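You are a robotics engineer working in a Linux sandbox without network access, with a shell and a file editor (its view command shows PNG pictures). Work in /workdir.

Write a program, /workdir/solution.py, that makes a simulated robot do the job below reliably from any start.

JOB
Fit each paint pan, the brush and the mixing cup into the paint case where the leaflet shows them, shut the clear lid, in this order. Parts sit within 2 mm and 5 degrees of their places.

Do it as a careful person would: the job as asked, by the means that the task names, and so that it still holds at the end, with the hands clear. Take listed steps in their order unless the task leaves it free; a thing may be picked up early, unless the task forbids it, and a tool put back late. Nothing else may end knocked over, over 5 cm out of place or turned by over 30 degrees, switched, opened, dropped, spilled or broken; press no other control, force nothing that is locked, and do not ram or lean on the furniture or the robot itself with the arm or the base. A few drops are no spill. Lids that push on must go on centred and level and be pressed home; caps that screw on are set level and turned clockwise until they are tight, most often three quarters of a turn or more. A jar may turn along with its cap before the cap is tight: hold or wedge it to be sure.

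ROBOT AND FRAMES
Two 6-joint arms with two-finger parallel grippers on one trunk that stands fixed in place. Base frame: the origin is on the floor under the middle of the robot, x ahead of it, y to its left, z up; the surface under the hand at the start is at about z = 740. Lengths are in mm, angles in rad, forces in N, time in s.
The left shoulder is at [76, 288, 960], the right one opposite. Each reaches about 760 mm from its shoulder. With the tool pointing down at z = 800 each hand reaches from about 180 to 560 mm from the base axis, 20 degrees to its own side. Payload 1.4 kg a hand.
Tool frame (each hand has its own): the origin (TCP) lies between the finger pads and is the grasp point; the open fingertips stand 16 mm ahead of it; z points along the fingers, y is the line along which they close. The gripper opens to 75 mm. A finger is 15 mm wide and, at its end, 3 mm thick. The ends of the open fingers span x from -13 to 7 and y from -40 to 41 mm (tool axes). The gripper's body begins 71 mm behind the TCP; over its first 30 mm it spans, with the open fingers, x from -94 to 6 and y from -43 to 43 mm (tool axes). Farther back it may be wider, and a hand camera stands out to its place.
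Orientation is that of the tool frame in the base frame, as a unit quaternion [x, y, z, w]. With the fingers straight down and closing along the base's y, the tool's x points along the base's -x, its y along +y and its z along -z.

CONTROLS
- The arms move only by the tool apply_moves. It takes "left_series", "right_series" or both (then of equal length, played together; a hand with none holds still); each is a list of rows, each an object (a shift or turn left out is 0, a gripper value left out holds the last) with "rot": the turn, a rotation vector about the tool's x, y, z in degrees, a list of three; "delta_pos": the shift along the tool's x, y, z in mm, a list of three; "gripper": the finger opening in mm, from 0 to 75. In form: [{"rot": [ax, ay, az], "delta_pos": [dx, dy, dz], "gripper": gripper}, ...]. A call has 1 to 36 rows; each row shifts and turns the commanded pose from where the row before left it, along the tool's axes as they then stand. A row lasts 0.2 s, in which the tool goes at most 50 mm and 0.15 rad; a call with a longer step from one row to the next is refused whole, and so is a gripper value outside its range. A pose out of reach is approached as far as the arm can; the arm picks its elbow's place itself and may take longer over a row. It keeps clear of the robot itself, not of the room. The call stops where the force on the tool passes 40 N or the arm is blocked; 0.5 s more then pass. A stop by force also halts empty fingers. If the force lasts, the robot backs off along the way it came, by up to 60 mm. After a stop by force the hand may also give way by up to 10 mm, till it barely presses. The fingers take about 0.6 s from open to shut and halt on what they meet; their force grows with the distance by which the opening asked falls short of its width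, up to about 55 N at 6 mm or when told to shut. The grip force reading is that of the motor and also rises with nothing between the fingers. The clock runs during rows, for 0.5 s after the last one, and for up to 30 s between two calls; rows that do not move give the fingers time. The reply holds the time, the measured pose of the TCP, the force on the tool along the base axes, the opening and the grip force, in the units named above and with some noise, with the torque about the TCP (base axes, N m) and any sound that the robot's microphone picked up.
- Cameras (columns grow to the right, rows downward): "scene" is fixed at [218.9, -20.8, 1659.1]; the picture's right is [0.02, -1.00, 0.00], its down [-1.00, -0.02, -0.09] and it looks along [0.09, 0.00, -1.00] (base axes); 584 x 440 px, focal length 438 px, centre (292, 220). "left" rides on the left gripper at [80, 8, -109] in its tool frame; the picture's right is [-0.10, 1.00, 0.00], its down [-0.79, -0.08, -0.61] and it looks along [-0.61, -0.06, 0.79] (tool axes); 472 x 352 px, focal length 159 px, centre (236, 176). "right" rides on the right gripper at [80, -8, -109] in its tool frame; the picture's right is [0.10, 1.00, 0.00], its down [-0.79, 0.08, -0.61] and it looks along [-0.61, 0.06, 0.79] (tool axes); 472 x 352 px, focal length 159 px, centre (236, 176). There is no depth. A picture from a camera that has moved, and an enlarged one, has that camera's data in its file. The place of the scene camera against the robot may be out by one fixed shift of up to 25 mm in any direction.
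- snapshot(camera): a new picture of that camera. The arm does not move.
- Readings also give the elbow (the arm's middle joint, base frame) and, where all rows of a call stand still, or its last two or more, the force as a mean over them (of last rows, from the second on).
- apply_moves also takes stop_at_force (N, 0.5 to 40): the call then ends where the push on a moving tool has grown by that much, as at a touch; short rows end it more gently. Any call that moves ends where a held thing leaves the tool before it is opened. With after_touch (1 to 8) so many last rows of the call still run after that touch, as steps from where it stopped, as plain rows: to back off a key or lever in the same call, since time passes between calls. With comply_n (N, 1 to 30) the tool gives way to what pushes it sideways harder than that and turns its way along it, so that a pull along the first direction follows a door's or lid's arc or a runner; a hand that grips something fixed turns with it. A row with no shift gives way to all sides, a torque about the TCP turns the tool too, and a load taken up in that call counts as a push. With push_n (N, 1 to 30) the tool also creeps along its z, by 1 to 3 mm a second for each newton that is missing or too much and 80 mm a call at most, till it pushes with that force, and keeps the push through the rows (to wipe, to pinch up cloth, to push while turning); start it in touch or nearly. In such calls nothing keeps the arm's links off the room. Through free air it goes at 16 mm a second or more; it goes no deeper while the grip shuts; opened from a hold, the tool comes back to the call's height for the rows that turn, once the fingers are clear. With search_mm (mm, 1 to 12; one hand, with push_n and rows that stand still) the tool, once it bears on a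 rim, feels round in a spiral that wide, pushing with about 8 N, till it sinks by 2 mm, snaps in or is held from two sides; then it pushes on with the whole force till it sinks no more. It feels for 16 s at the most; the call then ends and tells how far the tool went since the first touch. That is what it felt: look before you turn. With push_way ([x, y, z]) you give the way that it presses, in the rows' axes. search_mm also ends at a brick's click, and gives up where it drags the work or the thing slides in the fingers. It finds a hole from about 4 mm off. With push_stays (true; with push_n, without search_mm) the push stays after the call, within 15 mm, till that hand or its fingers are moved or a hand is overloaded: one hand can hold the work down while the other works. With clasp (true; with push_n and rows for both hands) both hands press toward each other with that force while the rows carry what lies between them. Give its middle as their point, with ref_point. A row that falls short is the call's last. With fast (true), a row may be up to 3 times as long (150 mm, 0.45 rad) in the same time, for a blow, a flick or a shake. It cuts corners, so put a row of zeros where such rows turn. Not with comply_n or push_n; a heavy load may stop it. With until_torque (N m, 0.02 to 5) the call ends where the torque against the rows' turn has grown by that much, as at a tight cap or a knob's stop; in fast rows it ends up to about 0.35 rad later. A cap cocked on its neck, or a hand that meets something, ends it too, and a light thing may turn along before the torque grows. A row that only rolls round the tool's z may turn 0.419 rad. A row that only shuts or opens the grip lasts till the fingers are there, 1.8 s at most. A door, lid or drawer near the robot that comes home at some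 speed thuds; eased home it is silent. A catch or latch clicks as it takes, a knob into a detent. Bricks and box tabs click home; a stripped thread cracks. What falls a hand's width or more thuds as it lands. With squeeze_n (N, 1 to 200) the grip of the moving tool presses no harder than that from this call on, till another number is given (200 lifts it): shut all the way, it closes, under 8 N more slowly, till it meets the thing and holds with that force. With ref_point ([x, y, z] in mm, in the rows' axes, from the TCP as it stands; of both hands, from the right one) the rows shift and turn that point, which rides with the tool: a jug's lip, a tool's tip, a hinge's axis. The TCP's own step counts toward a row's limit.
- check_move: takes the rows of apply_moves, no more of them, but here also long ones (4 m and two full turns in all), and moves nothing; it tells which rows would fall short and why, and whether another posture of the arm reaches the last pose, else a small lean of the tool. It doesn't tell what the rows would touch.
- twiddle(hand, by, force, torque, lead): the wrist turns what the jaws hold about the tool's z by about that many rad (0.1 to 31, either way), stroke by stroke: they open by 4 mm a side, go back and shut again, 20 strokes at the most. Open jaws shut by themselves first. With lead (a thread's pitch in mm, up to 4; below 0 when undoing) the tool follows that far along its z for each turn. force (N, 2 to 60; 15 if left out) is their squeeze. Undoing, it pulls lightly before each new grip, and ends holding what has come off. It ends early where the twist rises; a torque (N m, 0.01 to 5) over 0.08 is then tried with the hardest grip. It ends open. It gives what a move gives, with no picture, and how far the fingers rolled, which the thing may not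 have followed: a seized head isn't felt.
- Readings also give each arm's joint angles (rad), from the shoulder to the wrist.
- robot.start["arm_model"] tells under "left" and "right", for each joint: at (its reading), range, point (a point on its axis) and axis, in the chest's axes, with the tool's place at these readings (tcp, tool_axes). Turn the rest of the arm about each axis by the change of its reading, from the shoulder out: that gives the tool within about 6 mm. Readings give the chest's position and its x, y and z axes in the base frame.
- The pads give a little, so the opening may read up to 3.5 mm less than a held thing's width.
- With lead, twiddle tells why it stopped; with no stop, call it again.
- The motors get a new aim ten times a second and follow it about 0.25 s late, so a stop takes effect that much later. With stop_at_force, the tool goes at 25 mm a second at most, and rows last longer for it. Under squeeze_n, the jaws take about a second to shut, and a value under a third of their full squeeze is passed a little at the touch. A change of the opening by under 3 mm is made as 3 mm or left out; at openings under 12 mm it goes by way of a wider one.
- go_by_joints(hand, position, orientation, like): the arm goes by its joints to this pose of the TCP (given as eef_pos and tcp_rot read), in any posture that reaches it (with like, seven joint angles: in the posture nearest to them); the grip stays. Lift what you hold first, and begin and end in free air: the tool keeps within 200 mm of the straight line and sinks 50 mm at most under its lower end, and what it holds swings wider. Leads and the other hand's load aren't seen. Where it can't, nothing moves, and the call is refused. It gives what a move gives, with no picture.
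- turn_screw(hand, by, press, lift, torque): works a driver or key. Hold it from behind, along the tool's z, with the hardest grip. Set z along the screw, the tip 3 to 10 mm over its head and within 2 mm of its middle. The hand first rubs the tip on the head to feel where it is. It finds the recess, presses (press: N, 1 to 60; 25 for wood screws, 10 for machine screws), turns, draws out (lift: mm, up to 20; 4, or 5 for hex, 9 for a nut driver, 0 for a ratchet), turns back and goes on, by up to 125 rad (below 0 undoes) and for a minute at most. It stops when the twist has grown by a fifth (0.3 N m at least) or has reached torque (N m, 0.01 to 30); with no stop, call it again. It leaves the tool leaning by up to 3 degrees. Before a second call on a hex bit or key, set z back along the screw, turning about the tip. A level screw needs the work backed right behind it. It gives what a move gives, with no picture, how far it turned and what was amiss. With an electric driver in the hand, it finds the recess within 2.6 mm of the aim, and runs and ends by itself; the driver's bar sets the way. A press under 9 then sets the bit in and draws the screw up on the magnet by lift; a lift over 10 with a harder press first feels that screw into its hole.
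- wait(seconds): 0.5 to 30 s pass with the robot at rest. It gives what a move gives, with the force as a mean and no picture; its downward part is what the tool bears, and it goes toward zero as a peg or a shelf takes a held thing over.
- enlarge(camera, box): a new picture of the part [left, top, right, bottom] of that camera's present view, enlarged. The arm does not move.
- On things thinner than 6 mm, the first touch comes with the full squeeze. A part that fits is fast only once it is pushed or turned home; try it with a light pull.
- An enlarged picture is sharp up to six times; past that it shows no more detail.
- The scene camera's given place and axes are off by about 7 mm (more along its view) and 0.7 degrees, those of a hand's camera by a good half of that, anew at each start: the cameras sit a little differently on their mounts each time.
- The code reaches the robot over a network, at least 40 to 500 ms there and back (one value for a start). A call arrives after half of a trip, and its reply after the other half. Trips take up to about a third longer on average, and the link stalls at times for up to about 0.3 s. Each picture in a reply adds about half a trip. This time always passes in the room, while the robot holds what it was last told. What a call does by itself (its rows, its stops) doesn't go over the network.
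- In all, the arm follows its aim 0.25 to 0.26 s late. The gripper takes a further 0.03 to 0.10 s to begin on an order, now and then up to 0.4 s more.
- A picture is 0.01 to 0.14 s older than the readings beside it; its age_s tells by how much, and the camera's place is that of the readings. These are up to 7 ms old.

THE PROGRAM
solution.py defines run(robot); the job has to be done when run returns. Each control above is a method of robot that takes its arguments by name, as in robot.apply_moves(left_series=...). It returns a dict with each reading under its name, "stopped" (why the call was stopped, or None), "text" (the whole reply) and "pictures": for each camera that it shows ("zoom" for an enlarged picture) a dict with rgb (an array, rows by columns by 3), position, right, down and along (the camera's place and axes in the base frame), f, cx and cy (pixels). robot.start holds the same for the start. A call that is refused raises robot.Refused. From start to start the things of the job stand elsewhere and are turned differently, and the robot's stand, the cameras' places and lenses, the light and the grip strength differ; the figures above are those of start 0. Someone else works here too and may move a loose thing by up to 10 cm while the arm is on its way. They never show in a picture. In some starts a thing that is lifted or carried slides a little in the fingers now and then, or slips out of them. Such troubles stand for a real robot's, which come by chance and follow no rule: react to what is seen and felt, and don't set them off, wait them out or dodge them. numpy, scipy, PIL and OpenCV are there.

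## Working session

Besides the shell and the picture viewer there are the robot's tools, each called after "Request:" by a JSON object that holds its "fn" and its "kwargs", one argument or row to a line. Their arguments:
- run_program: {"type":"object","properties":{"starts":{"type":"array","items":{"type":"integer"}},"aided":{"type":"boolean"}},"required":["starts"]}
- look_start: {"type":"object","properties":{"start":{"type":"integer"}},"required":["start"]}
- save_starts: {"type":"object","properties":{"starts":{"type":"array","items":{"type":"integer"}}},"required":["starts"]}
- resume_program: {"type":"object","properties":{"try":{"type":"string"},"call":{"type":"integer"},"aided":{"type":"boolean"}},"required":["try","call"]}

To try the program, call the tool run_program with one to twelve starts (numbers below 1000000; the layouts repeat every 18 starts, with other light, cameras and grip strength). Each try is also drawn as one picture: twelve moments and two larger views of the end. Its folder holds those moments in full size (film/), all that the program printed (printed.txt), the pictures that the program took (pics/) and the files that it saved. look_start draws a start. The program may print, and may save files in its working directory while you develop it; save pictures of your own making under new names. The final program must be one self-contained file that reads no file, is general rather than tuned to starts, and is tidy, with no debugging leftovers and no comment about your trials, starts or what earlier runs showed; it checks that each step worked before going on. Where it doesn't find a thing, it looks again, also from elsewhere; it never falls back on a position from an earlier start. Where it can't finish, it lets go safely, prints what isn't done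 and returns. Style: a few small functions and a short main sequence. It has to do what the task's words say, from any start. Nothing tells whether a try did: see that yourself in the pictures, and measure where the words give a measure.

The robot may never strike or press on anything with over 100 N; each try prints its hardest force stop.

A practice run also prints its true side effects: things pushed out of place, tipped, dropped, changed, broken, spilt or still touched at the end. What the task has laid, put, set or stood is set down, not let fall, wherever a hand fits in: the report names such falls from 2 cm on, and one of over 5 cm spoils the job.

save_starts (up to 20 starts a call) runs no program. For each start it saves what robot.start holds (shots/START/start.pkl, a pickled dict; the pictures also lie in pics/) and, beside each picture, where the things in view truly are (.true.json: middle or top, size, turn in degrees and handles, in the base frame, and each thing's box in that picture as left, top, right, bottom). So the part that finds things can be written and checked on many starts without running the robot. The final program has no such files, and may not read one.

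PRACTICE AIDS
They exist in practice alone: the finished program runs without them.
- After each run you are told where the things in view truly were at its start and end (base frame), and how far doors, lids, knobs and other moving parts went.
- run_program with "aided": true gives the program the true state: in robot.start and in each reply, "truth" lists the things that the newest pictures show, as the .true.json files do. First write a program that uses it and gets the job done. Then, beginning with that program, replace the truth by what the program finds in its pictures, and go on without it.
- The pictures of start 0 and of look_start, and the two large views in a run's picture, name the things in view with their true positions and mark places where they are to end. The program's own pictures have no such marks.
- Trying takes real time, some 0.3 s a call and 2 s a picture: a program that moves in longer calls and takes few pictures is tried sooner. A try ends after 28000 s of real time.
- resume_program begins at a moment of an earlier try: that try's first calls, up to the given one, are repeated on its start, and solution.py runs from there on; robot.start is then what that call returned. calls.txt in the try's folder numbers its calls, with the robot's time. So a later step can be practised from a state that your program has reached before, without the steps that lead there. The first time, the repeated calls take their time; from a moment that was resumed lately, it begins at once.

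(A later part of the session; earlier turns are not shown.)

```bash
cd /workdir && cat src/3_*.py src/4_*.py
```

```text
# ---------------------------------------------------------------- the paint set (mm)

TABLE, FLOOR = -16.0, -6.5
POCKETS = [pose([20.0, 98.0 - 28 * i, FLOOR], rot(Z * np.pi / 2)) for i in range(8)]
CUP_SEAT, BRUSH_SEAT = pose([-23.0, -86.0, FLOOR]), pose([-23.0, 28.0, 2.0], rot(-Z * np.pi / 2))
HOLLOWS = [(1.5, 38.5, P[1, 3] - 12.5, P[1, 3] + 12.5) for P in POCKETS] + [(-43, -4, -54, 110.5), (-43, -4, -110.5, -58)]
CASE_EDGES = np.concatenate([frame(*hollow, 0, -1, 2.5) for hollow in HOLLOWS] + [frame(-46, 46, -120, 120, 0, 1, 4)])
LID_OPEN, CATCH, TAB = 130 * DEG, 2.5 * DEG, (-102, 0, 8)
LABEL_EDGES = frame(-88, -58, 40, 110, 12.5, 1)
COLOURS = {"red": (1.29, 0.42, 0.41), "orange": (1.5, 0.81, 0.38), "yellow": (1.58, 1.34, 0.38),
           "green": (0.43, 0.99, 0.54), "blue": (0.42, 0.61, 1.22), "purple": (0.76, 0.47, 0.99),
           "brown": (0.7, 0.5, 0.39), "black": (0.39, 0.38, 0.39), "cup": (0.28, 0.72, 0.72),
           "table": (1.0, 0.95, 0.85), "case": (0.52, 0.6, 0.72)}
PAINTS = list(COLOURS)[:8]
PARTS = PAINTS + ["brush", "cup"]

SHEET = pose(R=rot(-Y * 60 * DEG)) @ pose(5.5 * X)
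DRAWING = SHEET @ pose([43.5, -126.4, 0], 0.575 * np.eye(3))
PRINTED = [(55, -70, 55, -183), (36, -68, 36, -185), (24, -68, 24, -185), (71, 73, 48, -17), (54, 80, 33, -5),
           (186, 180, 175, 120), (177, 187, 165, 130), (197, 82, 194, 55), (191, -54, 185, -80), (191, -120, 177, -183),
           (126, 121, 126, 111), (69, 160, 69, 130), (92, 195, 82, 165), (287, 195, 287, 60)]
BLANK = [(148, 195, 148, -195), (238, 195, 238, -195), (292, 40, 292, -195), (18, 195, 12, 150), (20, 100, 12, 20),
         (100, 90, 130, 85), (124, -5, 112, -42), (45, -44, 15, -36), (212, 165, 200, 120), (212, -135, 200, -185),
         (125, 178, 112, 145), (130, 50, 128, 10)]


def lid_pose(angle):
    return pose([48, 0, 0], rot(Y * angle))


def pan_edges(eye, sunk=0.0):
    """The paint's outline: its foot on the sides that face the eye, its top on the others."""
    edges = frame(-10.5, 10.5, -16.5, 16.5, 14.0, -1, 1.0)
    edges[(edges[:, 2] * (eye[:3] - edges[:, 0])).sum(1) > 0, 0, 2] = 14.7
    return edges


def cup_edges(eye, sunk=0.0):
    """The outline: the foot (or where the ring hides it) toward the eye, the top beyond, and the flanks between them."""
    edges = ring(np.zeros(3), 16, 1, 60)
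    edges[:, 0, 2] = np.where(edges[:, 2] @ eye[:3] > 16, 0.7 + sunk, 15.4)
    turns = np.arctan2(eye[1], eye[0]) + np.array([-1, 1]) * np.arccos(min(1, 16 / norm(eye[:2])))
    step = 2 * norm(eye[:3]) / norm(eye[:2])
    flanks = [edge(16 * out + sunk * Z, 16 * out + 16 * Z, out, step, 2) for out in (rot(Z * t) @ X for t in turns)]
    return np.concatenate([edges, *flanks])


def brush_edges(eye, sunk=0.0):
    """The flanks of the red handle, and the arcs of its ends that face the eye."""
    toward = eye[:3] * [0, 1, 1] / norm(eye[1:3])
    side, rows = cross(X, toward), []
    for x in np.arange(-37.0, 78, 2):
        radius = np.interp(x, [-39, -25, 73, 79], [4.5, 5.97, 5.97, 4])
        rows += [[x * X + s * radius * side, X, s * side] for s in (-1, 1)]
    for a in np.linspace(-0.8, 0.8, 15):
        out = toward * np.cos(a) + side * np.sin(a)
        rows += [[-39 * X + 4.5 * out, side, -X], [79 * X + 4 * out, side, X]]
    return np.array(rows)


class Grip(NamedTuple):
    """A manner of gripping: the hand's turn, the part's width that way, the corner that enters the seat first,
    where the fingertips are on the part, and the hand's lean."""
    turn: float
    width: float
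    corner: tuple
    tip: tuple = (0, 0, 7.5)
    lean: float = 0

    @property
    def tool(self):
        return pose(self.tip + 7 * abs(np.sin(self.lean * DEG)) * Z, downward(self.turn * DEG, self.lean * DEG)) @ pose(-16 * Z)


class Kind(NamedTuple):
    """What is known of a kind of part, in its own frame; trust is how far a picture may change each number of its pose."""
    low: tuple
    high: tuple
    edges: Callable
    tone: str
    patch: np.ndarray
    trust: tuple
    turns: int
    squeeze: float
    grips: list

    def corners(self, T, margin=0.0):
        return put(T, grid(*zip(np.subtract(self.low, margin), np.add(self.high, margin))))


PAN = Kind((-12, -18, 0), (12, 18, 15), pan_edges, "white", grid([-6, 0, 6], [-10, 0, 10], [15]), (1,) * 6, 2, 20,
           [Grip(*way, (0, 0, z)) for way in ((0, 36, (-18, 12, 0)), (90, 24, (-18, -12, 0))) for z in (7.5, 10.5)])
CUP = Kind((-16, -16, 0), (16, 16, 16), cup_edges, "teal", grid([-6, 0, 6], [-6, 0, 6], [12]), (1,) * 5 + (1e-3,), 12, 10,
           [Grip(0, 32, (-11.3, -11.3, 0), (0, 0, z)) for z in (7.5, 11)])
BRUSH = Kind((-79, -6, -6), (79, 6, 6), brush_edges, "red", grid(np.linspace(-30, 70, 9), [0], [0]),
             (1, 1, 0.2, 1e-3, 0.2, 1), 1, 20, [Grip(turn, 12, (0, 0, 0), (20, 0, -4)) for turn in (0, 180)])


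def kind_of(name):
    return {"cup": CUP, "brush": BRUSH}.get(name, PAN)


def lying(kind, xy, yaw):
    return pose([*xy[:2], TABLE - kind.low[2]], rot(Z * yaw))


def colour_costs(colour):
    """How unlike each known colour this one is, whatever the shade it lies in."""
    miss = np.log(np.asarray(colour) + 0.15) - np.log(np.array(list(COLOURS.values())) + 0.15)
    return np.linalg.norm(miss - 0.6 * miss.mean(1, keepdims=True), axis=1)


def colour_name(view, kind, T, free):
    points = put(T, kind.patch)
    around = view.colours(ring(T[:3, 3], 40, 1)[:, 0]).mean(1)
    if not view.shows(points, free).any():
        return None
    colour = np.median(view.colours(points[view.shows(points, free)]), 0)
    return list(COLOURS)[np.argmin(colour_costs(colour / max(np.percentile(around, 70), 60)))]


def refine(view, kind, guess, doubt, reach, free=None, sunk=0.0):
    """The part's pose by its edges, starting within reach mm of them, with its colour's name and the share that fit."""
    reaches = reach * view.scale(guess[:3, 3]) * np.array([1, 1, 0.6, 0.35, 0.2, 0.1, 0.1])
    doubt = doubt * np.outer(kind.trust, kind.trust)
    T, share, _ = view.fit(kind.tone, guess, lambda eye: kind.edges(eye, sunk), doubt, reaches, free=free)
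    colour = colour_name(view, kind, T, free)
    return T, ("brush" if kind is BRUSH and colour == "red" else colour), share


def blobs(view, free, kind):
    """Poses at which patches of about the right size and tone lie on the table, the best fitting first."""
    levels, height, least, most = {
        PAN.tone: (-np.arange(30, 150, 10), -1.5, (17, 28), (25, 38)),
        CUP.tone: ((45, 70, 95), -8, (26, 28), (40, 70)),
        BRUSH.tone: ((60, 90, 120), -10, (8, 105), (26, 140))}[kind.tone]
    tone, found = view.tone[kind.tone] / (-1 if kind is PAN else view.light), []
    for level in levels:
        for outline in cv2.findContours(((tone > level) * (free > 0)).astype("u1"), cv2.RETR_LIST, cv2.CHAIN_APPROX_NONE)[0]:
            if len(outline) >= 16:
                xy = view.on_plane(outline[:, 0], height)[:, :2].astype("f4")
                centre, size, turn = cv2.minAreaRect(xy)
                size = np.add(size, 0.7 / view.scale([*centre, 0]))
                if (least < np.sort(size)).all() and (np.sort(size) < most).all() and cv2.contourArea(xy) > 0.55 * size.prod():
                    yaw = turn * DEG + np.pi / 2 * ((size[0] > size[1]) != (kind is BRUSH))
                    found.append((norm(np.sort(size) - np.add(least, most) / 2), lying(kind, centre, yaw)))
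    poses = []
    for _, T in sorted(found, key=lambda f: f[0]):
        if all(norm(T[:3, 3] - other[:3, 3]) > 12 for other in poses):
            poses.append(T)
    return poses


def bristles_first(view, T):
    """The brush's pose from that of its handle's middle: the dark end of the two is the bristles'."""
    def lightness(P):
        across = put(P, grid([-68, -65, -62], np.arange(-10, 11), [0]))
        row = sample(view.tone["white"], view.pixels(across)[None]).reshape(3, -1).mean(0) + 20
        return row[5:-5].min() / min(row[:2].mean(), row[-2:].mean()) if view.shows(across).all() else 0.78

    return min((T @ pose(R=rot(Z * turn)) @ pose(-20 * X) for turn in (0, np.pi)), key=lightness)


def on_case(T):
    return (abs(T[:2, 3]) < (55, 129)).all()


def spot(view, free):
    """The parts that the view shows on the table or on the case, each as its name, pose and pixels to a mm."""
    found = {}
    for kind in (PAN, CUP, BRUSH):
        for T in blobs(view, free, kind):
            ray = view.camera[:3, 3] - T[:3, 3] - kind.high[2] * Z
            if ray[2] < 0.4 * norm(ray) or min(norm(T[:2, 3] - P[:2, 3]) for P in POCKETS) < 5:
                continue
            raised, doubt = pose(-TABLE * ray / ray[2]) @ T, spread(3, 1, 0.5, 5)
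            if on_case(raised):
                T, ray, doubt = raised, ray @ T[:3, :3] / norm(ray), spread(3, 3, 5, 5)
                doubt[:3, :3] += 30 * np.outer(ray, ray)
            T, name, share = refine(view, kind, bristles_first(view, T) if kind is BRUSH else T, doubt, 4, free)
            if name in PARTS and kind_of(name) is kind and share > max(0.75, found.get(name, (0, 0))[1]):
                found[name] = (level(T, kind.high[2] / 2) if on_case(T) else lying(kind, T[:3, 3], heading(T)), share)
    return [(name, T, view.scale(T[:3, 3])) for name, (T, _) in found.items()]


def find_case(view, doubt, free):
    """Where the case seems to lie in a view whose camera pose is in doubt, with covariance, or None."""
    scale = view.scale(np.zeros(3))
    starts, reach = [np.eye(4)], min(3 * np.sqrt(doubt[:3, :3].diagonal().max()), 6) + 1
    if reach > 6:
        inside = grid(np.linspace(-36, 33, 4), np.linspace(-102, 102, 9), [0])
        outside = np.r_[grid([-56, 58], np.linspace(-80, 80, 8), [0]), grid(np.linspace(-30, 30, 5), [-128, 128], [0])]
        signs = np.r_[np.ones(len(inside)), -np.ones(len(outside))]
        blue = cv2.GaussianBlur(view.tone["blue"], (0, 0), 5 * scale)
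        starts = view.likely(blue, np.eye(4), doubt, np.r_[inside, outside], signs, free)[0][:60:2]
    best = (None, 0.0, None)
    for start in starts:
        reaches = reach * scale * np.array([1, 1, 0.7, 0.5, 0.3, 0.1, 0.1])
        best = max(best, view.fit("white", np.eye(4), lambda eye: CASE_EDGES, doubt, reaches, start, free), key=lambda f: f[1])
        if best[1] > 0.85:
            break
    enough = best[1] > 0.6 and view.shows(put(best[0], CASE_EDGES[:, 0]), free).sum() > 70
    return (best[0], best[2]) if enough else None


def find_lid(view):
    """The lid's angle by its purple label, or None."""
    inside = grid([-85, -73, -61], np.linspace(44, 106, 8), [12.5])
    outside = np.r_[grid([-93, -53], np.linspace(44, 106, 8), [12.5]), grid([-80, -66], [35, 115], [12.5])]
    angles, scores = np.arange(0, 132) * DEG, []
    for angle in angles:
        a, b = (sample(view.tone["purple"], view.pixels(put(lid_pose(angle), points))[None])[0] for points in (inside, outside))
        scores.append(np.percentile(a, 35) - np.percentile(b, 75) + 0.2 * (a.mean() - b.mean()))
    T, share, _ = view.fit("purple", lid_pose(angles[np.argmax(scores)]), lambda eye: LABEL_EDGES,
                           np.diag(np.square([0.3, 1, 0.1, 1e-4, 4 * DEG, 1e-4])), (8, 5, 3, 2))
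    return rotvec(T[:3, :3])[1] if max(scores) > 12 and share > 0.45 else None


def match_print(view, T, dark, blank, blur, doubt, n):
    """The leaflet's pose near T at which the picture is dark and blank at these points, and how well that agrees."""
    light = cv2.GaussianBlur(view.tone["white"], (0, 0), blur * view.scale(put(T, dark.mean(0))))
    poses, score = view.likely(light, T, doubt, np.r_[dark, blank], np.r_[-np.ones(len(dark)), np.ones(len(blank))], view.free, n)
    return poses[0], score


def find_leaflet(view):
    """The rough pose of the leaflet's foot, or None."""
    dark, blank = (put(SHEET, np.concatenate([edge((*s[:2], 0), (*s[2:], 0), Z, 8, 0)[:, 0] for s in strokes]))
                   for strokes in (PRINTED, BLANK))
    T, _ = match_print(view, pose([150, 0, TABLE]), dark, blank, 5, spread(70, 2, 0.3, 8), 15000)
    T, score = match_print(view, T, dark, blank, 2, spread(3, 2, 0.4, 1), 1000)
    return T if score > 0.6 else None


def find_drawing(view, T):
    """The leaflet's exact pose by its drawing of the case from above, or None."""
    dark = put(DRAWING, grid([-38, -9, 7, 20, 33], [P[1, 3] for P in POCKETS], [0]))
    blank = put(DRAWING, np.r_[grid([-53, 58], range(-110, 111, 20), [0]), grid([-35, -12, 12, 35], [-118, 118], [0]),
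                               grid([12, 28], range(-84, 85, 28), [0])])
    rough, _ = match_print(view, T, dark, blank, 1.5, spread(15, 3, 0.5, 3), 8000)
    edges = CASE_EDGES[abs(CASE_EDGES[:, 0, :2] / [46, 120]).max(1) < 1] @ DRAWING[:3, :3].T + np.outer(X, DRAWING[:3, 3])
    reaches = view.scale(put(T, DRAWING[:3, 3])) * np.array([4, 3, 2, 1, 1, 1])
    T, share, _ = view.fit("white", T, lambda eye: edges, spread(15, 3, 0.7, 3), reaches, rough)
    return T if share > 0.7 else None


def read_leaflet(view, T):
    """The colours drawn in the pockets, from left to right, or None unless each shows plainly."""
    places = put(T @ DRAWING, np.array([P[:3, 3] * [1, 1, 0] + grid(range(-12, 13, 4), [-6, 0, 6], [0]) for P in POCKETS]))
    margins = put(T @ DRAWING, grid([-52, 75, 95], range(-110, 111, 20), [0]))
    if not view.shows(places.mean(1)).all() or not view.shows(margins).any():
        return None
    paper = np.median(view.colours(margins[view.shows(margins)]), 0)
    seen, known = 1.5 * np.percentile(view.colours(places), 30, axis=1) / paper, np.array([COLOURS[name] for name in PAINTS])
    seen, known = (colours - colours.min(1, keepdims=True) for colours in (seen, known))
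    order = np.min([np.linalg.norm(seen[:, None] - veil * known, axis=2) for veil in (0.45, 0.6, 0.8, 1)], 0).argmin(1)
    return [PAINTS[i] for i in order] if len(set(order)) == len(PAINTS) else None


# ---------------------------------------------------------------- an arm

ELBOW_BENT, ELBOW_STRETCHED = 0.55, 0.3
FRICTION = np.array([0.35, 1.1, 0.6, 0.6, 0.6, 0.5]) * DEG


def hand_bodies(opening):
    """The fingers, the gripper's body and its motor as convex bodies in the tool frame."""
    fingers = [np.r_[grid([-8, 7.5], [s * (opening / 2 + 1.5), s * (opening / 2 + 4.5)], [16.5]),
                     grid([-90, 8], [s * (opening / 2 + 1.5), s * (opening / 2 + 23)], [-63])] for s in (-1, 1)]
    return fingers + [grid([-108, 8], [-62, 62], [-95, -60]), grid([-75, -10], [-32, 32], [-120, -95])]


@functools.cache
def hand_points(opening):
    """Points on the fingers, the body, the wrist and the camera in the tool frame, and the extra room each needs."""
    rows, half = [], max(43, opening / 2 + 24)
    for z in (16, 12, 6, 0, -7, -14, -24, -34, -44, -54):
        back, thick = np.interp(z, [-54, -44, -34, 16], [-97, -72, -57, -7]), np.interp(z, [-63, -24, -4, 16], [22, 12, 6.5, 3.5])
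        faces = np.outer([-1, 1], [opening / 2, opening / 2 + thick]).ravel()
        rows.append(grid(np.linspace(back, 6.5, 3 - int(back / 14)), faces, [z]))
    rows += [grid(np.linspace(-105, 7, 8), np.linspace(-half, half, 6), [-62, -95]),
             grid([70, 88, 105], [-24, 0, 24], [-140, -105]), grid([10, 30, 50], [-12, 12], [-120])]
    rows += [ring(np.array([-44, 0, z]), 32 if z > -200 else 50, 1, 10)[:, 0] for z in range(-115, -290, -25)]
    points = np.concatenate(rows)
    return points, np.clip(-0.06 * points[:, 2], 0, 5)


def camera_pose(picture):
    axes = np.column_stack([picture["right"], picture["down"], picture["along"]])
    return pose(picture["position"], Rotation.from_matrix(axes).as_matrix())


class Arm:
    """One arm, with a running estimate of how its true pose differs from its readings."""
    BASE, OFFSET, SAG, PLAY, MOUNT, LOCAL = (slice(0, 4), slice(4, 10), slice(10, 14), slice(14, 17),
                                             slice(17, 20), slice(20, 26))
    DOUBT = np.r_[8, 8, 3, np.r_[1, 1, 1.5, 1.5, 2.5, 2.5, 2.5, 0.7, 0.7, 2, 3, [0.15] * 3, [0.5] * 3, [0.12] * 6] * DEG]

    def __init__(self, robot, side, origin):
        self.robot, self.side, self.origin = robot, side, np.array(origin, float)
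        self.sign, self.parked, self.visited = 1 if side == "left" else -1, False, []
        self.chain = Chain(robot.start["arm_model"][side], robot.start["chest position"])
        self.fix, self.doubt = np.zeros(26), np.diag(self.DOUBT ** 2)
        self.spare = np.array([[0.1, -0.1], [0.1, -0.1], [ELBOW_BENT, -0.1], [0.1, -0.1], [0.1, -0.1], [0.1, -0.1]])
        self.note(robot.start)
        self.mount = inv(self.read) @ camera_pose(robot.start["pictures"][side])
        self.note(robot.wait(seconds=0.5))
        self.command, self.goal, self.looked_from, self.way = self.read, self.q, self.q, np.ones(6)
        self.lag = {way: way * FRICTION for way in (-1, 1)}

    def note(self, reply):
        value = lambda name: reply[f"{self.side}_{name}"]
        self.read = pose(value("eef_pos"), Rotation.from_quat(value("tcp_rot")).as_matrix())
        self.opening, self.reply = value("opening"), reply
        q = np.array(value("joint angles"))[Chain.JOINTS]
        J, T = self.chain.jacobian(q), self.chain.forward(q)
        miss = np.r_[self.read[:3, 3] - T[:3, 3], rotvec(self.read[:3, :3] @ T[:3, :3].T)]
        weight = np.array([4e-5] * 3 + [1] * 3)
        self.q = q + np.linalg.solve((J.T * weight) @ J + np.eye(6), (J.T * weight) @ miss)

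    def nearness(self, q):
        return np.exp(-(norm(q - self.looked_from) / 0.3) ** 2)

    def tool(self, q=None, fix=None, way=None):
        """The true pose of the tool at these joint readings."""
        q, fix, way = (own if given is None else given for given, own in ((q, self.q), (fix, self.fix), (way, self.way)))
        links = self.chain.links(q)
        weight_at = put(links[-1], self.chain.wrist - 50 * Z)
        true = q + fix[self.OFFSET] + fix[self.LOCAL] * self.nearness(q)
        true[:3] += fix[self.PLAY] * way[:3]
        true[1:5] += fix[self.SAG] * [(L[:3, :3] @ a) @ cross(Z, weight_at - put(L, p)) / 300 for L, a, p
                                      in zip(links[1:5], self.chain.axis[1:5], self.chain.point[1:5])]
        return pose(fix[:3], rot(Z * fix[3])) @ pose(-self.origin) @ self.chain.forward(true)

    def camera(self, fix=None):
        return self.tool(fix=fix) @ self.mount @ pose(R=rot((self.fix if fix is None else fix)[self.MOUNT]))

    def joints(self, T, way=None, spare=1.0):
        """Joint readings at which the tool truly has this pose, or None if that is out of easy reach."""
        asked = pose(self.origin) @ T
        q = self.chain.solve(asked)
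        q = self.chain.solve(pose([-25, 0, 0]) @ asked) if q is None else q
        for _ in range(3):
            if q is not None:
                q = self.chain.solve(self.chain.forward(q) @ inv(self.tool(q, way=way)) @ T)
        return q if self.easy(q, spare) else None

    def easy(self, q, spare=1.0):
        low, high = (self.chain.range + spare * self.spare).T
        return q is not None and (low < q).all() and (q < high).all()

    def strain(self, q):
        """Grows as the joints near the ends of their ranges."""
        low, high = (self.chain.range + self.spare).T
        return 3 * np.exp(-np.minimum(q - low, high - q) / 0.3).sum()

    def bearing(self, point):
        return np.arctan2(*(point + self.origin - self.chain.point[0])[1::-1])

    def line(self, a, b):
        """Joint angles on the way from a to b, along which the tool's height changes evenly if it can."""
        shares = np.linspace(0, 1, int(abs(b - a).max() / 0.035) + 2)[1:]
        heights = np.interp(shares, [0, 1], [self.chain.forward(q)[2, 3] for q in (a, b)])
        plain, level = [a + (b - a) * s for s in shares], []
        for q, height in zip(plain, heights):
            T = self.chain.forward(q)
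            level.append(self.chain.solve(pose(Z * (height - T[2, 3])) @ T))
            if not self.easy(level[-1], 0.6):
                return plain
        return level

    def send(self, aims, extra=(), **options):
        """Commands these joint angles one after the other."""
        rows, self.heard = [], ""
        for aim in aims:
            T = self.chain.forward(aim)
            step, self.command = twist(inv(self.command) @ T), T
            n = int(max(norm(step[:3]) / 45, norm(step[3:]) / 0.14)) + 1
            rows += [{"delta_pos": (step[:3] @ rot(step[3:] * k / n) / n).tolist(), "rot": (step[3:] / n / DEG).tolist()}
                     for k in range(n)]
        rows += extra
        for first in range(0, len(rows), 36):
            try:
                self.note(self.robot.apply_moves(**{f"{self.side}_series": rows[first:first + 36]}, **options))
                self.heard, why = self.heard + self.reply["text"], self.reply["stopped"]
            except self.robot.Refused as refusal:
                why = str(refusal)
            if why:
                self.resume()
                raise Trouble(f"the {self.side} arm was stopped: {why}")

    def resume(self):
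        """Commands the pose that is read, so that the commanded pose is known: at the start and after a stop."""
        self.command, like = self.read, np.insert(self.q, 2, 0).tolist()
        try:
            self.note(self.robot.go_by_joints(hand=self.side, position=self.read[:3, 3].tolist(), like=like,
                                              orientation=Rotation.from_matrix(self.read[:3, :3]).as_quat().tolist()))
        except self.robot.Refused:
            pass

    def lead(self, way):
        return ((1 + way) * self.lag[1] + (1 - way) * self.lag[-1]) / 2

    def travel(self, legs, learn=0.0, start=None):
        """Goes along legs of (joint angles, mm a row), leading each joint by the lag that its friction gives it."""
        q, aims, slid = self.q if start is None else start, [], np.zeros(6)
        for goal, pace in legs:
            way = np.where(abs(goal - q) > 0.1 * DEG, np.sign(goal - q), self.way)
            motion = self.chain.jacobian(q) @ (goal - q)
            n = int(max(norm(motion[:3]), 250 * norm(motion[3:]), 150 * abs(goal - q).max()) / pace) + 1
            aims += [q + (goal - q) * k / n + self.lead(way) for k in range(int((way == self.way).all()), n + 1)]
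            slid = slid * (way == self.way) + abs(goal - q)
            q, self.goal, self.way = goal, goal, way
        self.send(aims, [{}])
        for way in (-1, 1):
            taught = learn * (self.way == way) * (slid > 0.5 * DEG)
            self.lag[way] += taught * np.clip(q - self.q, -DEG, DEG)

    def aim(self, T, way=None):
        """Joint readings for this pose; at the edge of the arm's reach the hand leans a little about its fingertips."""
        tip, across = put(T, 16 * Z), rot(Z * self.bearing(T[:3, 3])) @ Y
        for lean in sorted(range(-8, 9), key=abs):
            R = rot(across * lean * DEG)
            q = self.joints(pose(tip - R @ tip, R) @ T, way, 0.4)
            if q is not None:
                return q
        raise Trouble("a pose is out of reach")

    def follow(self, poses, pace):
        self.travel([(self.aim(T), pace) for T in poses])

    def lower(self, T, learn=0.4):
        """Comes down to a pose with a run-up for every joint, which makes the stop repeatable."""
        run = self.aim(T) - self.aim(pose(12 * Z) @ T)
        moves = abs(run) > 0.25 * DEG
        way = np.where(moves, np.sign(run), 1.0)
        low = self.aim(T, way)
        back = low - way * np.maximum(abs(run), 0.8 * DEG)
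        self.travel([(back, 10), (np.where(moves, back, low), 2.5), (low, 2.5)], learn)

    def steady(self):
        """Draws the command back to within the joints' friction, so that they creep no further."""
        self.send([self.chain.solve(self.command) - 0.6 * self.way * FRICTION])

    def flex(self, shift):
        """The turn of the soft wrist that would shift the tool sideways, and so pushes lightly; and the rise it brings."""
        J = self.chain.jacobian(self.q)
        turn = np.r_[0, 0, 0, np.linalg.solve(J[:2, 3:5], shift[:2]), 0]
        return turn, J[2] @ turn

    def relax(self):
        """Takes the push off the joints little by little, all but a slight one downward from the shoulder."""
        self.send(np.linspace(self.goal + self.lead(self.way), self.q + self.lead(np.eye(6)[1]), 7)[1:])

    def grip(self, opening, squeeze=10):
        if abs(opening - self.opening) > 1.5:
            self.send([], [{"gripper": float(opening)}, {}], squeeze_n=squeeze)
        return self.opening

    def picture(self, at=None, half=80.0):
        """A view from the hand, enlarged so that it shows half mm to each side of a point if one is given."""
        if at is None:
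            picture = self.robot.snapshot(camera=self.side)["pictures"][self.side]
        else:
            whole = self.robot.start["pictures"][self.side]
            size, P = np.array(whole["rgb"].shape[1::-1]), put(inv(self.camera()), at)
            reach = size * np.clip(whole["f"] * half / max(P[2], 1) / size[0], 1 / 12, 1 / 2)
            middle = np.clip(whole["f"] * P[:2] / max(P[2], 1) + [whole["cx"], whole["cy"]], reach, size - reach)
            picture = self.robot.enlarge(camera=self.side, box=np.r_[middle - reach, middle + reach].tolist())["pictures"]["zoom"]
        view = View(picture, self.camera())
        view.free = view.without([put(self.tool(), body) for body in hand_bodies(self.opening)])
        return view

    def calibrate(self, view, covered=()):
        """Corrects the estimate, and the view's pose, by the case if the view shows it."""
        free, fade = view.without(covered), np.ones(26)
        if view.shows(CASE_EDGES[:, 0], free).sum() < 60:
            return False
        fade[self.LOCAL] = self.nearness(self.q)
        self.fix, self.looked_from = self.fix * fade, self.q
        self.doubt = self.doubt * np.outer(fade, fade) + np.diag((1 - fade ** 2) * self.DOUBT ** 2)
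        H = self.sensitivity()
        doubt = H @ self.doubt @ H.T + spread(0.5, 0.5, 0.1, 0.1)
        found = find_case(view, doubt, free)
        if found is None:
            return False
        view.camera, before = inv(found[0]) @ view.camera, self.fix
        for _ in range(3):
            H = self.sensitivity()
            gain = self.doubt @ H.T @ np.linalg.inv(H @ self.doubt @ H.T + found[1] + spread(0.15, 0.15, 0.03, 0.03))
            self.fix = before + gain @ (twist(view.camera @ inv(self.camera())) + H @ (self.fix - before))
        self.doubt = self.doubt - gain @ H @ self.doubt
        return True

    def sensitivity(self):
        back = inv(self.camera())
        return np.array([twist(self.camera(self.fix + 1e-4 * d) @ back) for d in np.eye(26)]).T * 1e4

    def measure_fingers(self, views):
        """Sets the camera's place on the hand by the open fingertips, if they stand out in these views from different poses."""
        tips = np.array([[6.0, s * (self.opening / 2 + 1.8), 15.5] for s in (-1, 1)])
        light, view = np.max([v.rgb.max(2) for v in views], 0), views[0]
        mount = self.mount @ pose(R=rot(self.fix[self.MOUNT]))
        dark = cv2.morphologyEx((light < 0.55 * np.median(light[:40]) + 15).astype("u1"), cv2.MORPH_OPEN, np.ones((3, 3)))
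        rays, middle = [], dark.shape[1] // 2
        for first, half in ((0, dark[:, :middle]), (middle, dark[:, middle:])):
            labels = cv2.connectedComponents(half)[1]
            rows, columns = np.nonzero(labels == np.argmax(np.bincount(labels[half > 0], minlength=1)))
            apex = np.array([first + columns[rows <= rows.min() + 2].mean(), rows.min()])
            around = sample(light, apex + np.r_[grid(range(-12, 13, 3), [-4, -8], [0]), grid([-15, 15], [0, 3], [0])][None, :, :2])
            if around.min() < 1.5 * sample(light, apex + [[[0, 6]]]).max():
                return False
            rays.append(mount[:3, :3] @ np.r_[(apex - view.centre) / view.f, 1])
        depths = np.linalg.lstsq(np.column_stack([-rays[0], rays[1]]), tips[1] - tips[0], rcond=None)[0]
        place = np.mean(tips - depths[:, None] * rays, 0)
        if norm(place - self.mount[:3, 3]) > 30 or norm(np.diff(tips - depths[:, None] * rays, axis=0)) > 3:
            return False
        self.mount[:3, 3] = place
        return True
```

```bash
cd /workdir && cat src/5_*.py src/6_*.py
```

```text
# ---------------------------------------------------------------- the bench, and ways through it

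CARRY, EMPTY = 20.0, 6.0
LEANS = (0, -12, 12, -22, 22, -30, 30, -36, 36, 42)
WALLS = [((-46, -120, TABLE), (46, 120, FLOOR)), ((-4, -120, TABLE), (50, 120, 0)), ((-46, -120, TABLE), (-43, 120, 0)),
         ((-46, 110, TABLE), (0, 120, 0)), ((-46, -120, TABLE), (0, -54, 0)), ((-33, 35, TABLE), (-13, 41, 3))]
WOODWORK = [((x - 20, y - 19, TABLE), (x + 20, y + 19, -10)) for x in (-41.5, 41.5) for y in (-114, 114)] + [
    ((-139, -64, TABLE), (-111, 24, -11)), ((-135, -62, TABLE), (-115, -54, 4)), ((-135, 14, TABLE), (-115, 22, 4))]
TOP = ((-232, -560), (400, 560))


class Room:
    """Boxes to keep clear of, each given by a frame and two corners in it."""

    def __init__(self, boxes):
        self.frames = np.array([inv(T @ pose(np.add(low, high) / 2)) for T, low, high in boxes])
        self.halves = np.array([[np.subtract(high, low) / 2] for _, low, high in boxes])

    def distances(self, points):
        inside = points @ self.frames[:, :3, :3].transpose(0, 2, 1) + self.frames[:, None, :3, 3]
        return (abs(inside) - self.halves).max(2)

    def gap(self, points, extra=0.0):
        return (self.distances(points) - extra).min()

    def drop(self, points):
        """How far the points can sink."""
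        return next(depth for depth in itertools.count() if self.gap(points - depth * Z) < 0.5)

    def beside(self, points):
        """The gap to all but the first box, which is the table."""
        return self.distances(points)[1:].min()

    def hand_gap(self, T, opening, load=None):
        points, extra = hand_points(2 * round(opening / 2))
        gap = self.gap(put(T, points), extra)
        return gap if load is None else min(gap, self.gap(put(T, load)))


class Bench:
    """The two arms, and what is known of the things before them."""

    def __init__(self, robot):
        self.robot, self.origin = robot, find_origin(robot)
        self.arms = [Arm(robot, side, self.origin) for side in ("left", "right")]
        self.parts, self.sharpness, self.seats, self.last_seen, self.done = {}, {}, {}, {}, set()
        self.lid, self.leaflet, self.held = LID_OPEN, None, None

    def room(self, without=(), lid=None):
        own, base = np.eye(4), pose(-self.origin)
        boxes = [(own, (-900, -900, -99), (900, 900, TABLE)), (base, (-300, -430, 812), (163, 430, 908))]
        boxes += [(own, *corners) for corners in WALLS + WOODWORK]
        boxes += [(T, kind_of(name).low, kind_of(name).high) for name, T in self.parts.items() if name not in without]
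        if "lid" not in without:
            hinged = lid_pose(self.lid if lid is None else lid)
            boxes += [(hinged, (-96, -122, -1), (0, 122, 14)), (hinged, (-104, -22, 2), (-90, 22, 14))]
        if self.leaflet is None:
            return Room(boxes + [(pose([80, 0, TABLE]) @ SHEET, (0, -400, -200), (305, 400, 0))])
        return Room(boxes + [(self.leaflet @ SHEET, (-10, -216, -150), (310, 216, 4))])

    def covers(self):
        """What hides the table or could be taken for a part, as convex bodies."""
        return [put(self.leaflet @ SHEET, grid(np.linspace(0, 305, 9), np.linspace(-212, 212, 12), [0])),
                put(lid_pose(self.lid), LABEL_EDGES[:, 0])] + [grid(*zip(*corners)) for corners in WOODWORK]

    def calibrate(self, arm, view):
        near = [kind_of(name).corners(T, 1.0) for name, T in self.parts.items() if norm(T[:2, 3]) < 220]
        held = [kind_of(self.held[0]).corners(arm.tool() @ self.held[1], 4.0)] if self.held else []
        return arm.calibrate(view, near + held)

    def notice(self, view, sought=None):
        """Notes the loose parts that the view shows, if they are new, have moved or show more sharply than before."""
        free = view.without(self.covers())
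        for name, T, sharpness in spot(view, free):
            near = [other for other, P in self.parts.items() if norm(P[:3, 3] - T[:3, 3]) < 16]
            taken = name in self.done or self.held and name == self.held[0]
            on_table = (TOP[0] < T[:2, 3]).all() and (T[:2, 3] < TOP[1]).all() and not on_case(T)
            if taken or not (on_table or name == sought and on_case(T)) or set(near) - {name}:
                continue
            moved = not near and (name not in self.parts or view.shows(self.parts[name][None, :3, 3], free)[0])
            if moved or sharpness > self.sharpness[name]:
                self.parts[name], self.sharpness[name] = T, sharpness

    def forget(self, name):
        if name in self.parts:
            self.last_seen[name] = self.parts.pop(name)[:3, 3]

    def go(self, arm, goal):
        """Takes the arm to these joint angles, round what is in the way, once the other is out of its way."""
        for other in self.arms:
            if other is not arm:
                self.park(other)
        self.drive(arm, goal)

    def park(self, arm):
        if not arm.parked:
            self.drive(arm, arm.aim(pose(np.array([300, 400 * arm.sign, 980]) - self.origin, downward())))
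            arm.parked = True

    def drive(self, arm, goal):
        load = None
        if self.held:
            kind = kind_of(self.held[0])
            load = put(self.held[1], grid(*(np.linspace(a, b, int((b - a) / 13) + 2) for a, b in zip(kind.low, kind.high))))
        arm.parked = False
        for stretch in route(arm, goal, self.room(), load):
            arm.travel([(q, 22) for q in stretch], learn=0.3)
        if abs(arm.q - goal).max() > 5 * DEG:
            arm.resume()
            raise Trouble("the arm did not arrive")
        if self.held and arm.opening < EMPTY:
            raise Trouble(f"the {self.held[0]} part has left the hand")

    def hover(self, arm, T):
        """Goes to a tool pose and notes what shows from there."""
        self.go(arm, arm.aim(T))
        view = arm.picture()
        self.calibrate(arm, view)
        self.notice(view)

    def look(self, arm, points, distance, normal=Z):
        """Goes to where the hand's camera sees the points, and takes a picture."""
        self.go(arm, vantage(arm, self.room(), np.array(points, float), distance, normal))
        arm.grip(75)
        arm.visited.append(arm.q)
        return arm.picture()


def find_origin(robot):
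    """Where the case stands in the base frame; if the first pictures don't show it, the hands move apart for new ones."""
    middle, pictures = np.array([470.0, 0.0, 740 - TABLE]), robot.start["pictures"]
    for repeat in range(3):
        if repeat:
            robot.apply_moves(left_series=[{"delta_pos": [0, 10, 0]}] * 5, right_series=[{"delta_pos": [0, -10, 0]}] * 5)
            pictures = {camera: robot.snapshot(camera=camera)["pictures"][camera] for camera in pictures}
        views = [View(picture, pose(-middle) @ camera_pose(picture)) for picture in pictures.values()]
        cases = [find_case(view, spread(80 + 30 * repeat, 12, 2.5, 5 + 3 * repeat), view.free) for view in views]
        if any(cases):
            return middle + np.median([case[0][:3, 3] for case in cases if case], 0) * [1, 1, 0]
    raise Trouble("the paint case is not in sight")


def route(arm, goal, room, load):
    """Stretches of joint angles that lead to the goal in free air; a load is kept low if that can be done."""
    gap = lambda q: room.hand_gap(arm.tool(q), arm.opening, load)
    least = min(7.0, gap(arm.q) - 1.5, gap(goal) - 1.5)

    def clear(a, b):
        line = arm.line(a, b)
        return line if all(gap(q) > least for q in line[::4] + line) else None

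    direct = clear(arm.q, goal)
    if direct:
        return [direct]
    ends, trees = np.array([arm.tool(q)[:3, 3] for q in (arm.q, goal)]), ([], [])
    length = lambda q: np.linalg.norm(arm.tool(q)[:3, 3] - ends, axis=1).sum() + 40 * (norm(q - arm.q) + norm(q - goal))
    for rise in (40, 120, 200) if load is None else (0, 0, 10, 60, 150):
        vias = []
        for _ in range(120):
            T = arm.tool(arm.q + RANDOM.uniform() * (goal - arm.q))
            shift = [*RANDOM.normal(0, RANDOM.choice([20, 60, 120]), 2), ends[:, 2].max() - T[2, 3] + RANDOM.uniform(0, rise)]
            q = arm.joints(pose(T[:3, 3] + shift, rot(RANDOM.normal(0, [0.12, 0.12, 0.4])) @ T[:3, :3]))
            vias += [q] if q is not None and gap(q) > 12 else []
        for q in sorted(vias, key=length)[:40]:
            first, last = clear(arm.q, q), clear(q, goal)
            if first and last:
                return [first, last]
            for own, line in enumerate((first, last)):
                if line:
                    trees[own].append((q, line))
                    for other, rest in sorted(trees[1 - own], key=lambda node: norm(node[0] - q))[:2]:
                        middle = clear(other, q) if own else clear(q, other)
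                        if middle:
                            return [rest, middle, line] if own else [line, middle, rest]
    raise Trouble("no free way")


def vantage(arm, room, points, distance, normal):
    """Joint angles from which the camera sees most of the points, face on, and not from where it has looked before."""
    view, centre, options = View(arm.robot.start["pictures"][arm.side], arm.mount), points.mean(0), []
    free = view.without(hand_bodies(75))
    for _ in range(1200):
        R = downward(arm.bearing(centre) + RANDOM.uniform(-1.8, 1.8), RANDOM.uniform(-0.3, 1.0))
        R = rot(cross(-Z, rot(Z * arm.bearing(centre)) @ X) * -RANDOM.uniform(-0.7, 0.1)) @ R
        ray = R @ arm.mount[:3, :3] @ [RANDOM.uniform(-0.8, 0.8), RANDOM.uniform(-0.7, 0), 1]
        T = pose(centre - distance * RANDOM.uniform(0.9, 1.15) * ray / norm(ray) - R @ arm.mount[:3, 3], R)
        q = arm.chain.solve(pose(arm.origin) @ T)
        if arm.easy(q, 1.5):
            stale = max([np.exp(-(norm(q - old) / 0.7) ** 2) for old in arm.visited], default=0)
            seen = view.shows(put(inv(T), points), free).mean()
            options.append((seen - 0.7 * normal @ ray / norm(ray) - 0.4 * stale - 0.06 * norm(q - arm.q), T))
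    for _, T in sorted(options, key=lambda option: -option[0]):
        if room.hand_gap(T, 75) > 25 and arm.joints(T) is not None:
            return arm.joints(T)
    raise Trouble("no place to look from")


# ---------------------------------------------------------------- looking round

def survey(bench):
    """Calibrates both arms by the case, reads the leaflet and notes where the parts lie."""
    views = [view for arm in bench.arms for view in learn_arm(bench, arm)]
    for arm in sorted(bench.arms * 3, key=lambda arm: arm.parked):
        order = study_leaflet(bench, arm)
        if order:
            break
    else:
        raise Trouble("the leaflet could not be read")
    bench.seats = {**dict(zip(order, POCKETS)), "brush": BRUSH_SEAT, "cup": CUP_SEAT}
    for view in views:
        bench.notice(view)
    for name in PARTS:
        with contextlib.suppress(Trouble):
            search(bench, name)


def learn_arm(bench, arm):
    """Looks at the case from three poses; returns the views."""
    arm.resume()
    views, fingers = [], [arm.picture(put(arm.tool(), 5 * Z), 60)]
    for distance in (260, 220, 180) * 4:
        view = bench.look(arm, CASE_EDGES[::12, 0], distance)
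        if fingers:
            fingers.append(arm.picture(put(arm.tool(), 5 * Z), 60))
            fingers = [] if arm.measure_fingers(fingers) else fingers
            view.camera = arm.camera()
        views += [view] if not fingers and bench.calibrate(arm, view) else []
        if len(views) == 3:
            return views
    raise Trouble(f"the {arm.side} camera could not be matched to the case")


def study_leaflet(bench, arm):
    """Notes where the leaflet stands; returns the order of the colours in it, or None."""
    foot, facing = bench.leaflet, rot(-Y * 25 * DEG) @ Z
    if foot is None:
        sheet = put(pose([150, 0, TABLE]) @ SHEET, grid([20, 60, 120, 200], np.linspace(-200, 200, 7), [0]))
        view = bench.look(arm, np.r_[sheet, CASE_EDGES[::25, 0]], 310, facing)
        foot = find_leaflet(view) if bench.calibrate(arm, view) else None
    else:
        view = bench.look(arm, np.r_[put(foot @ DRAWING, 1.3 * CASE_EDGES[::12, 0]), CASE_EDGES[::60, 0]], 260, facing)
        bench.calibrate(arm, view)
    if foot is None:
        return None
    close = arm.picture(put(foot, DRAWING[:3, 3]), 120)
    bench.leaflet = find_drawing(close, foot)
    if bench.leaflet is None:
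        return None
    bench.notice(view)
    return read_leaflet(close, bench.leaflet)


def search(bench, name):
    """Looks over the table, outward from where the part was last seen or from the case, until it is found."""
    near = bench.last_seen.get(name, np.zeros(3))
    regions = [[*near[:2], TABLE]] * (name in bench.last_seen) + grid([-130, 20, 160], range(-400, 401, 160), [TABLE]).tolist()
    for centre in np.array(sorted(regions, key=lambda p: norm(p[:2] - near[:2]))):
        if name in bench.parts:
            return
        arm = min(bench.arms, key=lambda a: norm((centre + a.origin - a.chain.point[0])[:2]) + 120 * a.parked)
        with contextlib.suppress(Trouble):
            view = bench.look(arm, centre + grid([-80, 0, 80], [-90, 0, 90], [0]), 240)
            bench.calibrate(arm, view)
            bench.notice(view, name)
            bench.notice(arm.picture(centre, 150), name)
    if name not in bench.parts:
        raise Trouble(f"the {name} part is not in sight")


def close_view(bench, arm, name, T):
    """An enlarged view of a part that is thought to have this pose."""
    view = arm.picture(put(T, kind_of(name).patch.mean(0) - 10 * Z), max(63, 2 * kind_of(name).high[0]))
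    bench.calibrate(arm, view)
    return view


def examine(view, name, guess, doubt, afresh=False):
    """The part's pose near where it is thought to be, or None; afresh, its colour and its ends are checked too."""
    kind = kind_of(name)
    sunk = np.clip(-guess[2, 3], 0, -FLOOR) * (norm(guess[:2, 3] - CUP_SEAT[:2, 3]) < 5)
    shifts = grid(range(-20, 21, 4) if kind is BRUSH else (-4, 0, 4), (-4, 0, 4), [0])
    fits = [refine(view, kind, guess @ pose(shift), doubt, 3, sunk=sunk) for shift in shifts]
    fits = [(share - 0.08 * norm(T[:3, 3] - guess[:3, 3]) / max(kind.high), T)
            for T, seen, share in fits if seen == name or not afresh]
    share, T = max(fits, key=lambda fit: fit[0], default=(0, None))
    if share < 0.6:
        return None
    return bristles_first(view, T @ pose(20 * X)) if kind is BRUSH and afresh and not on_case(T) else T
```

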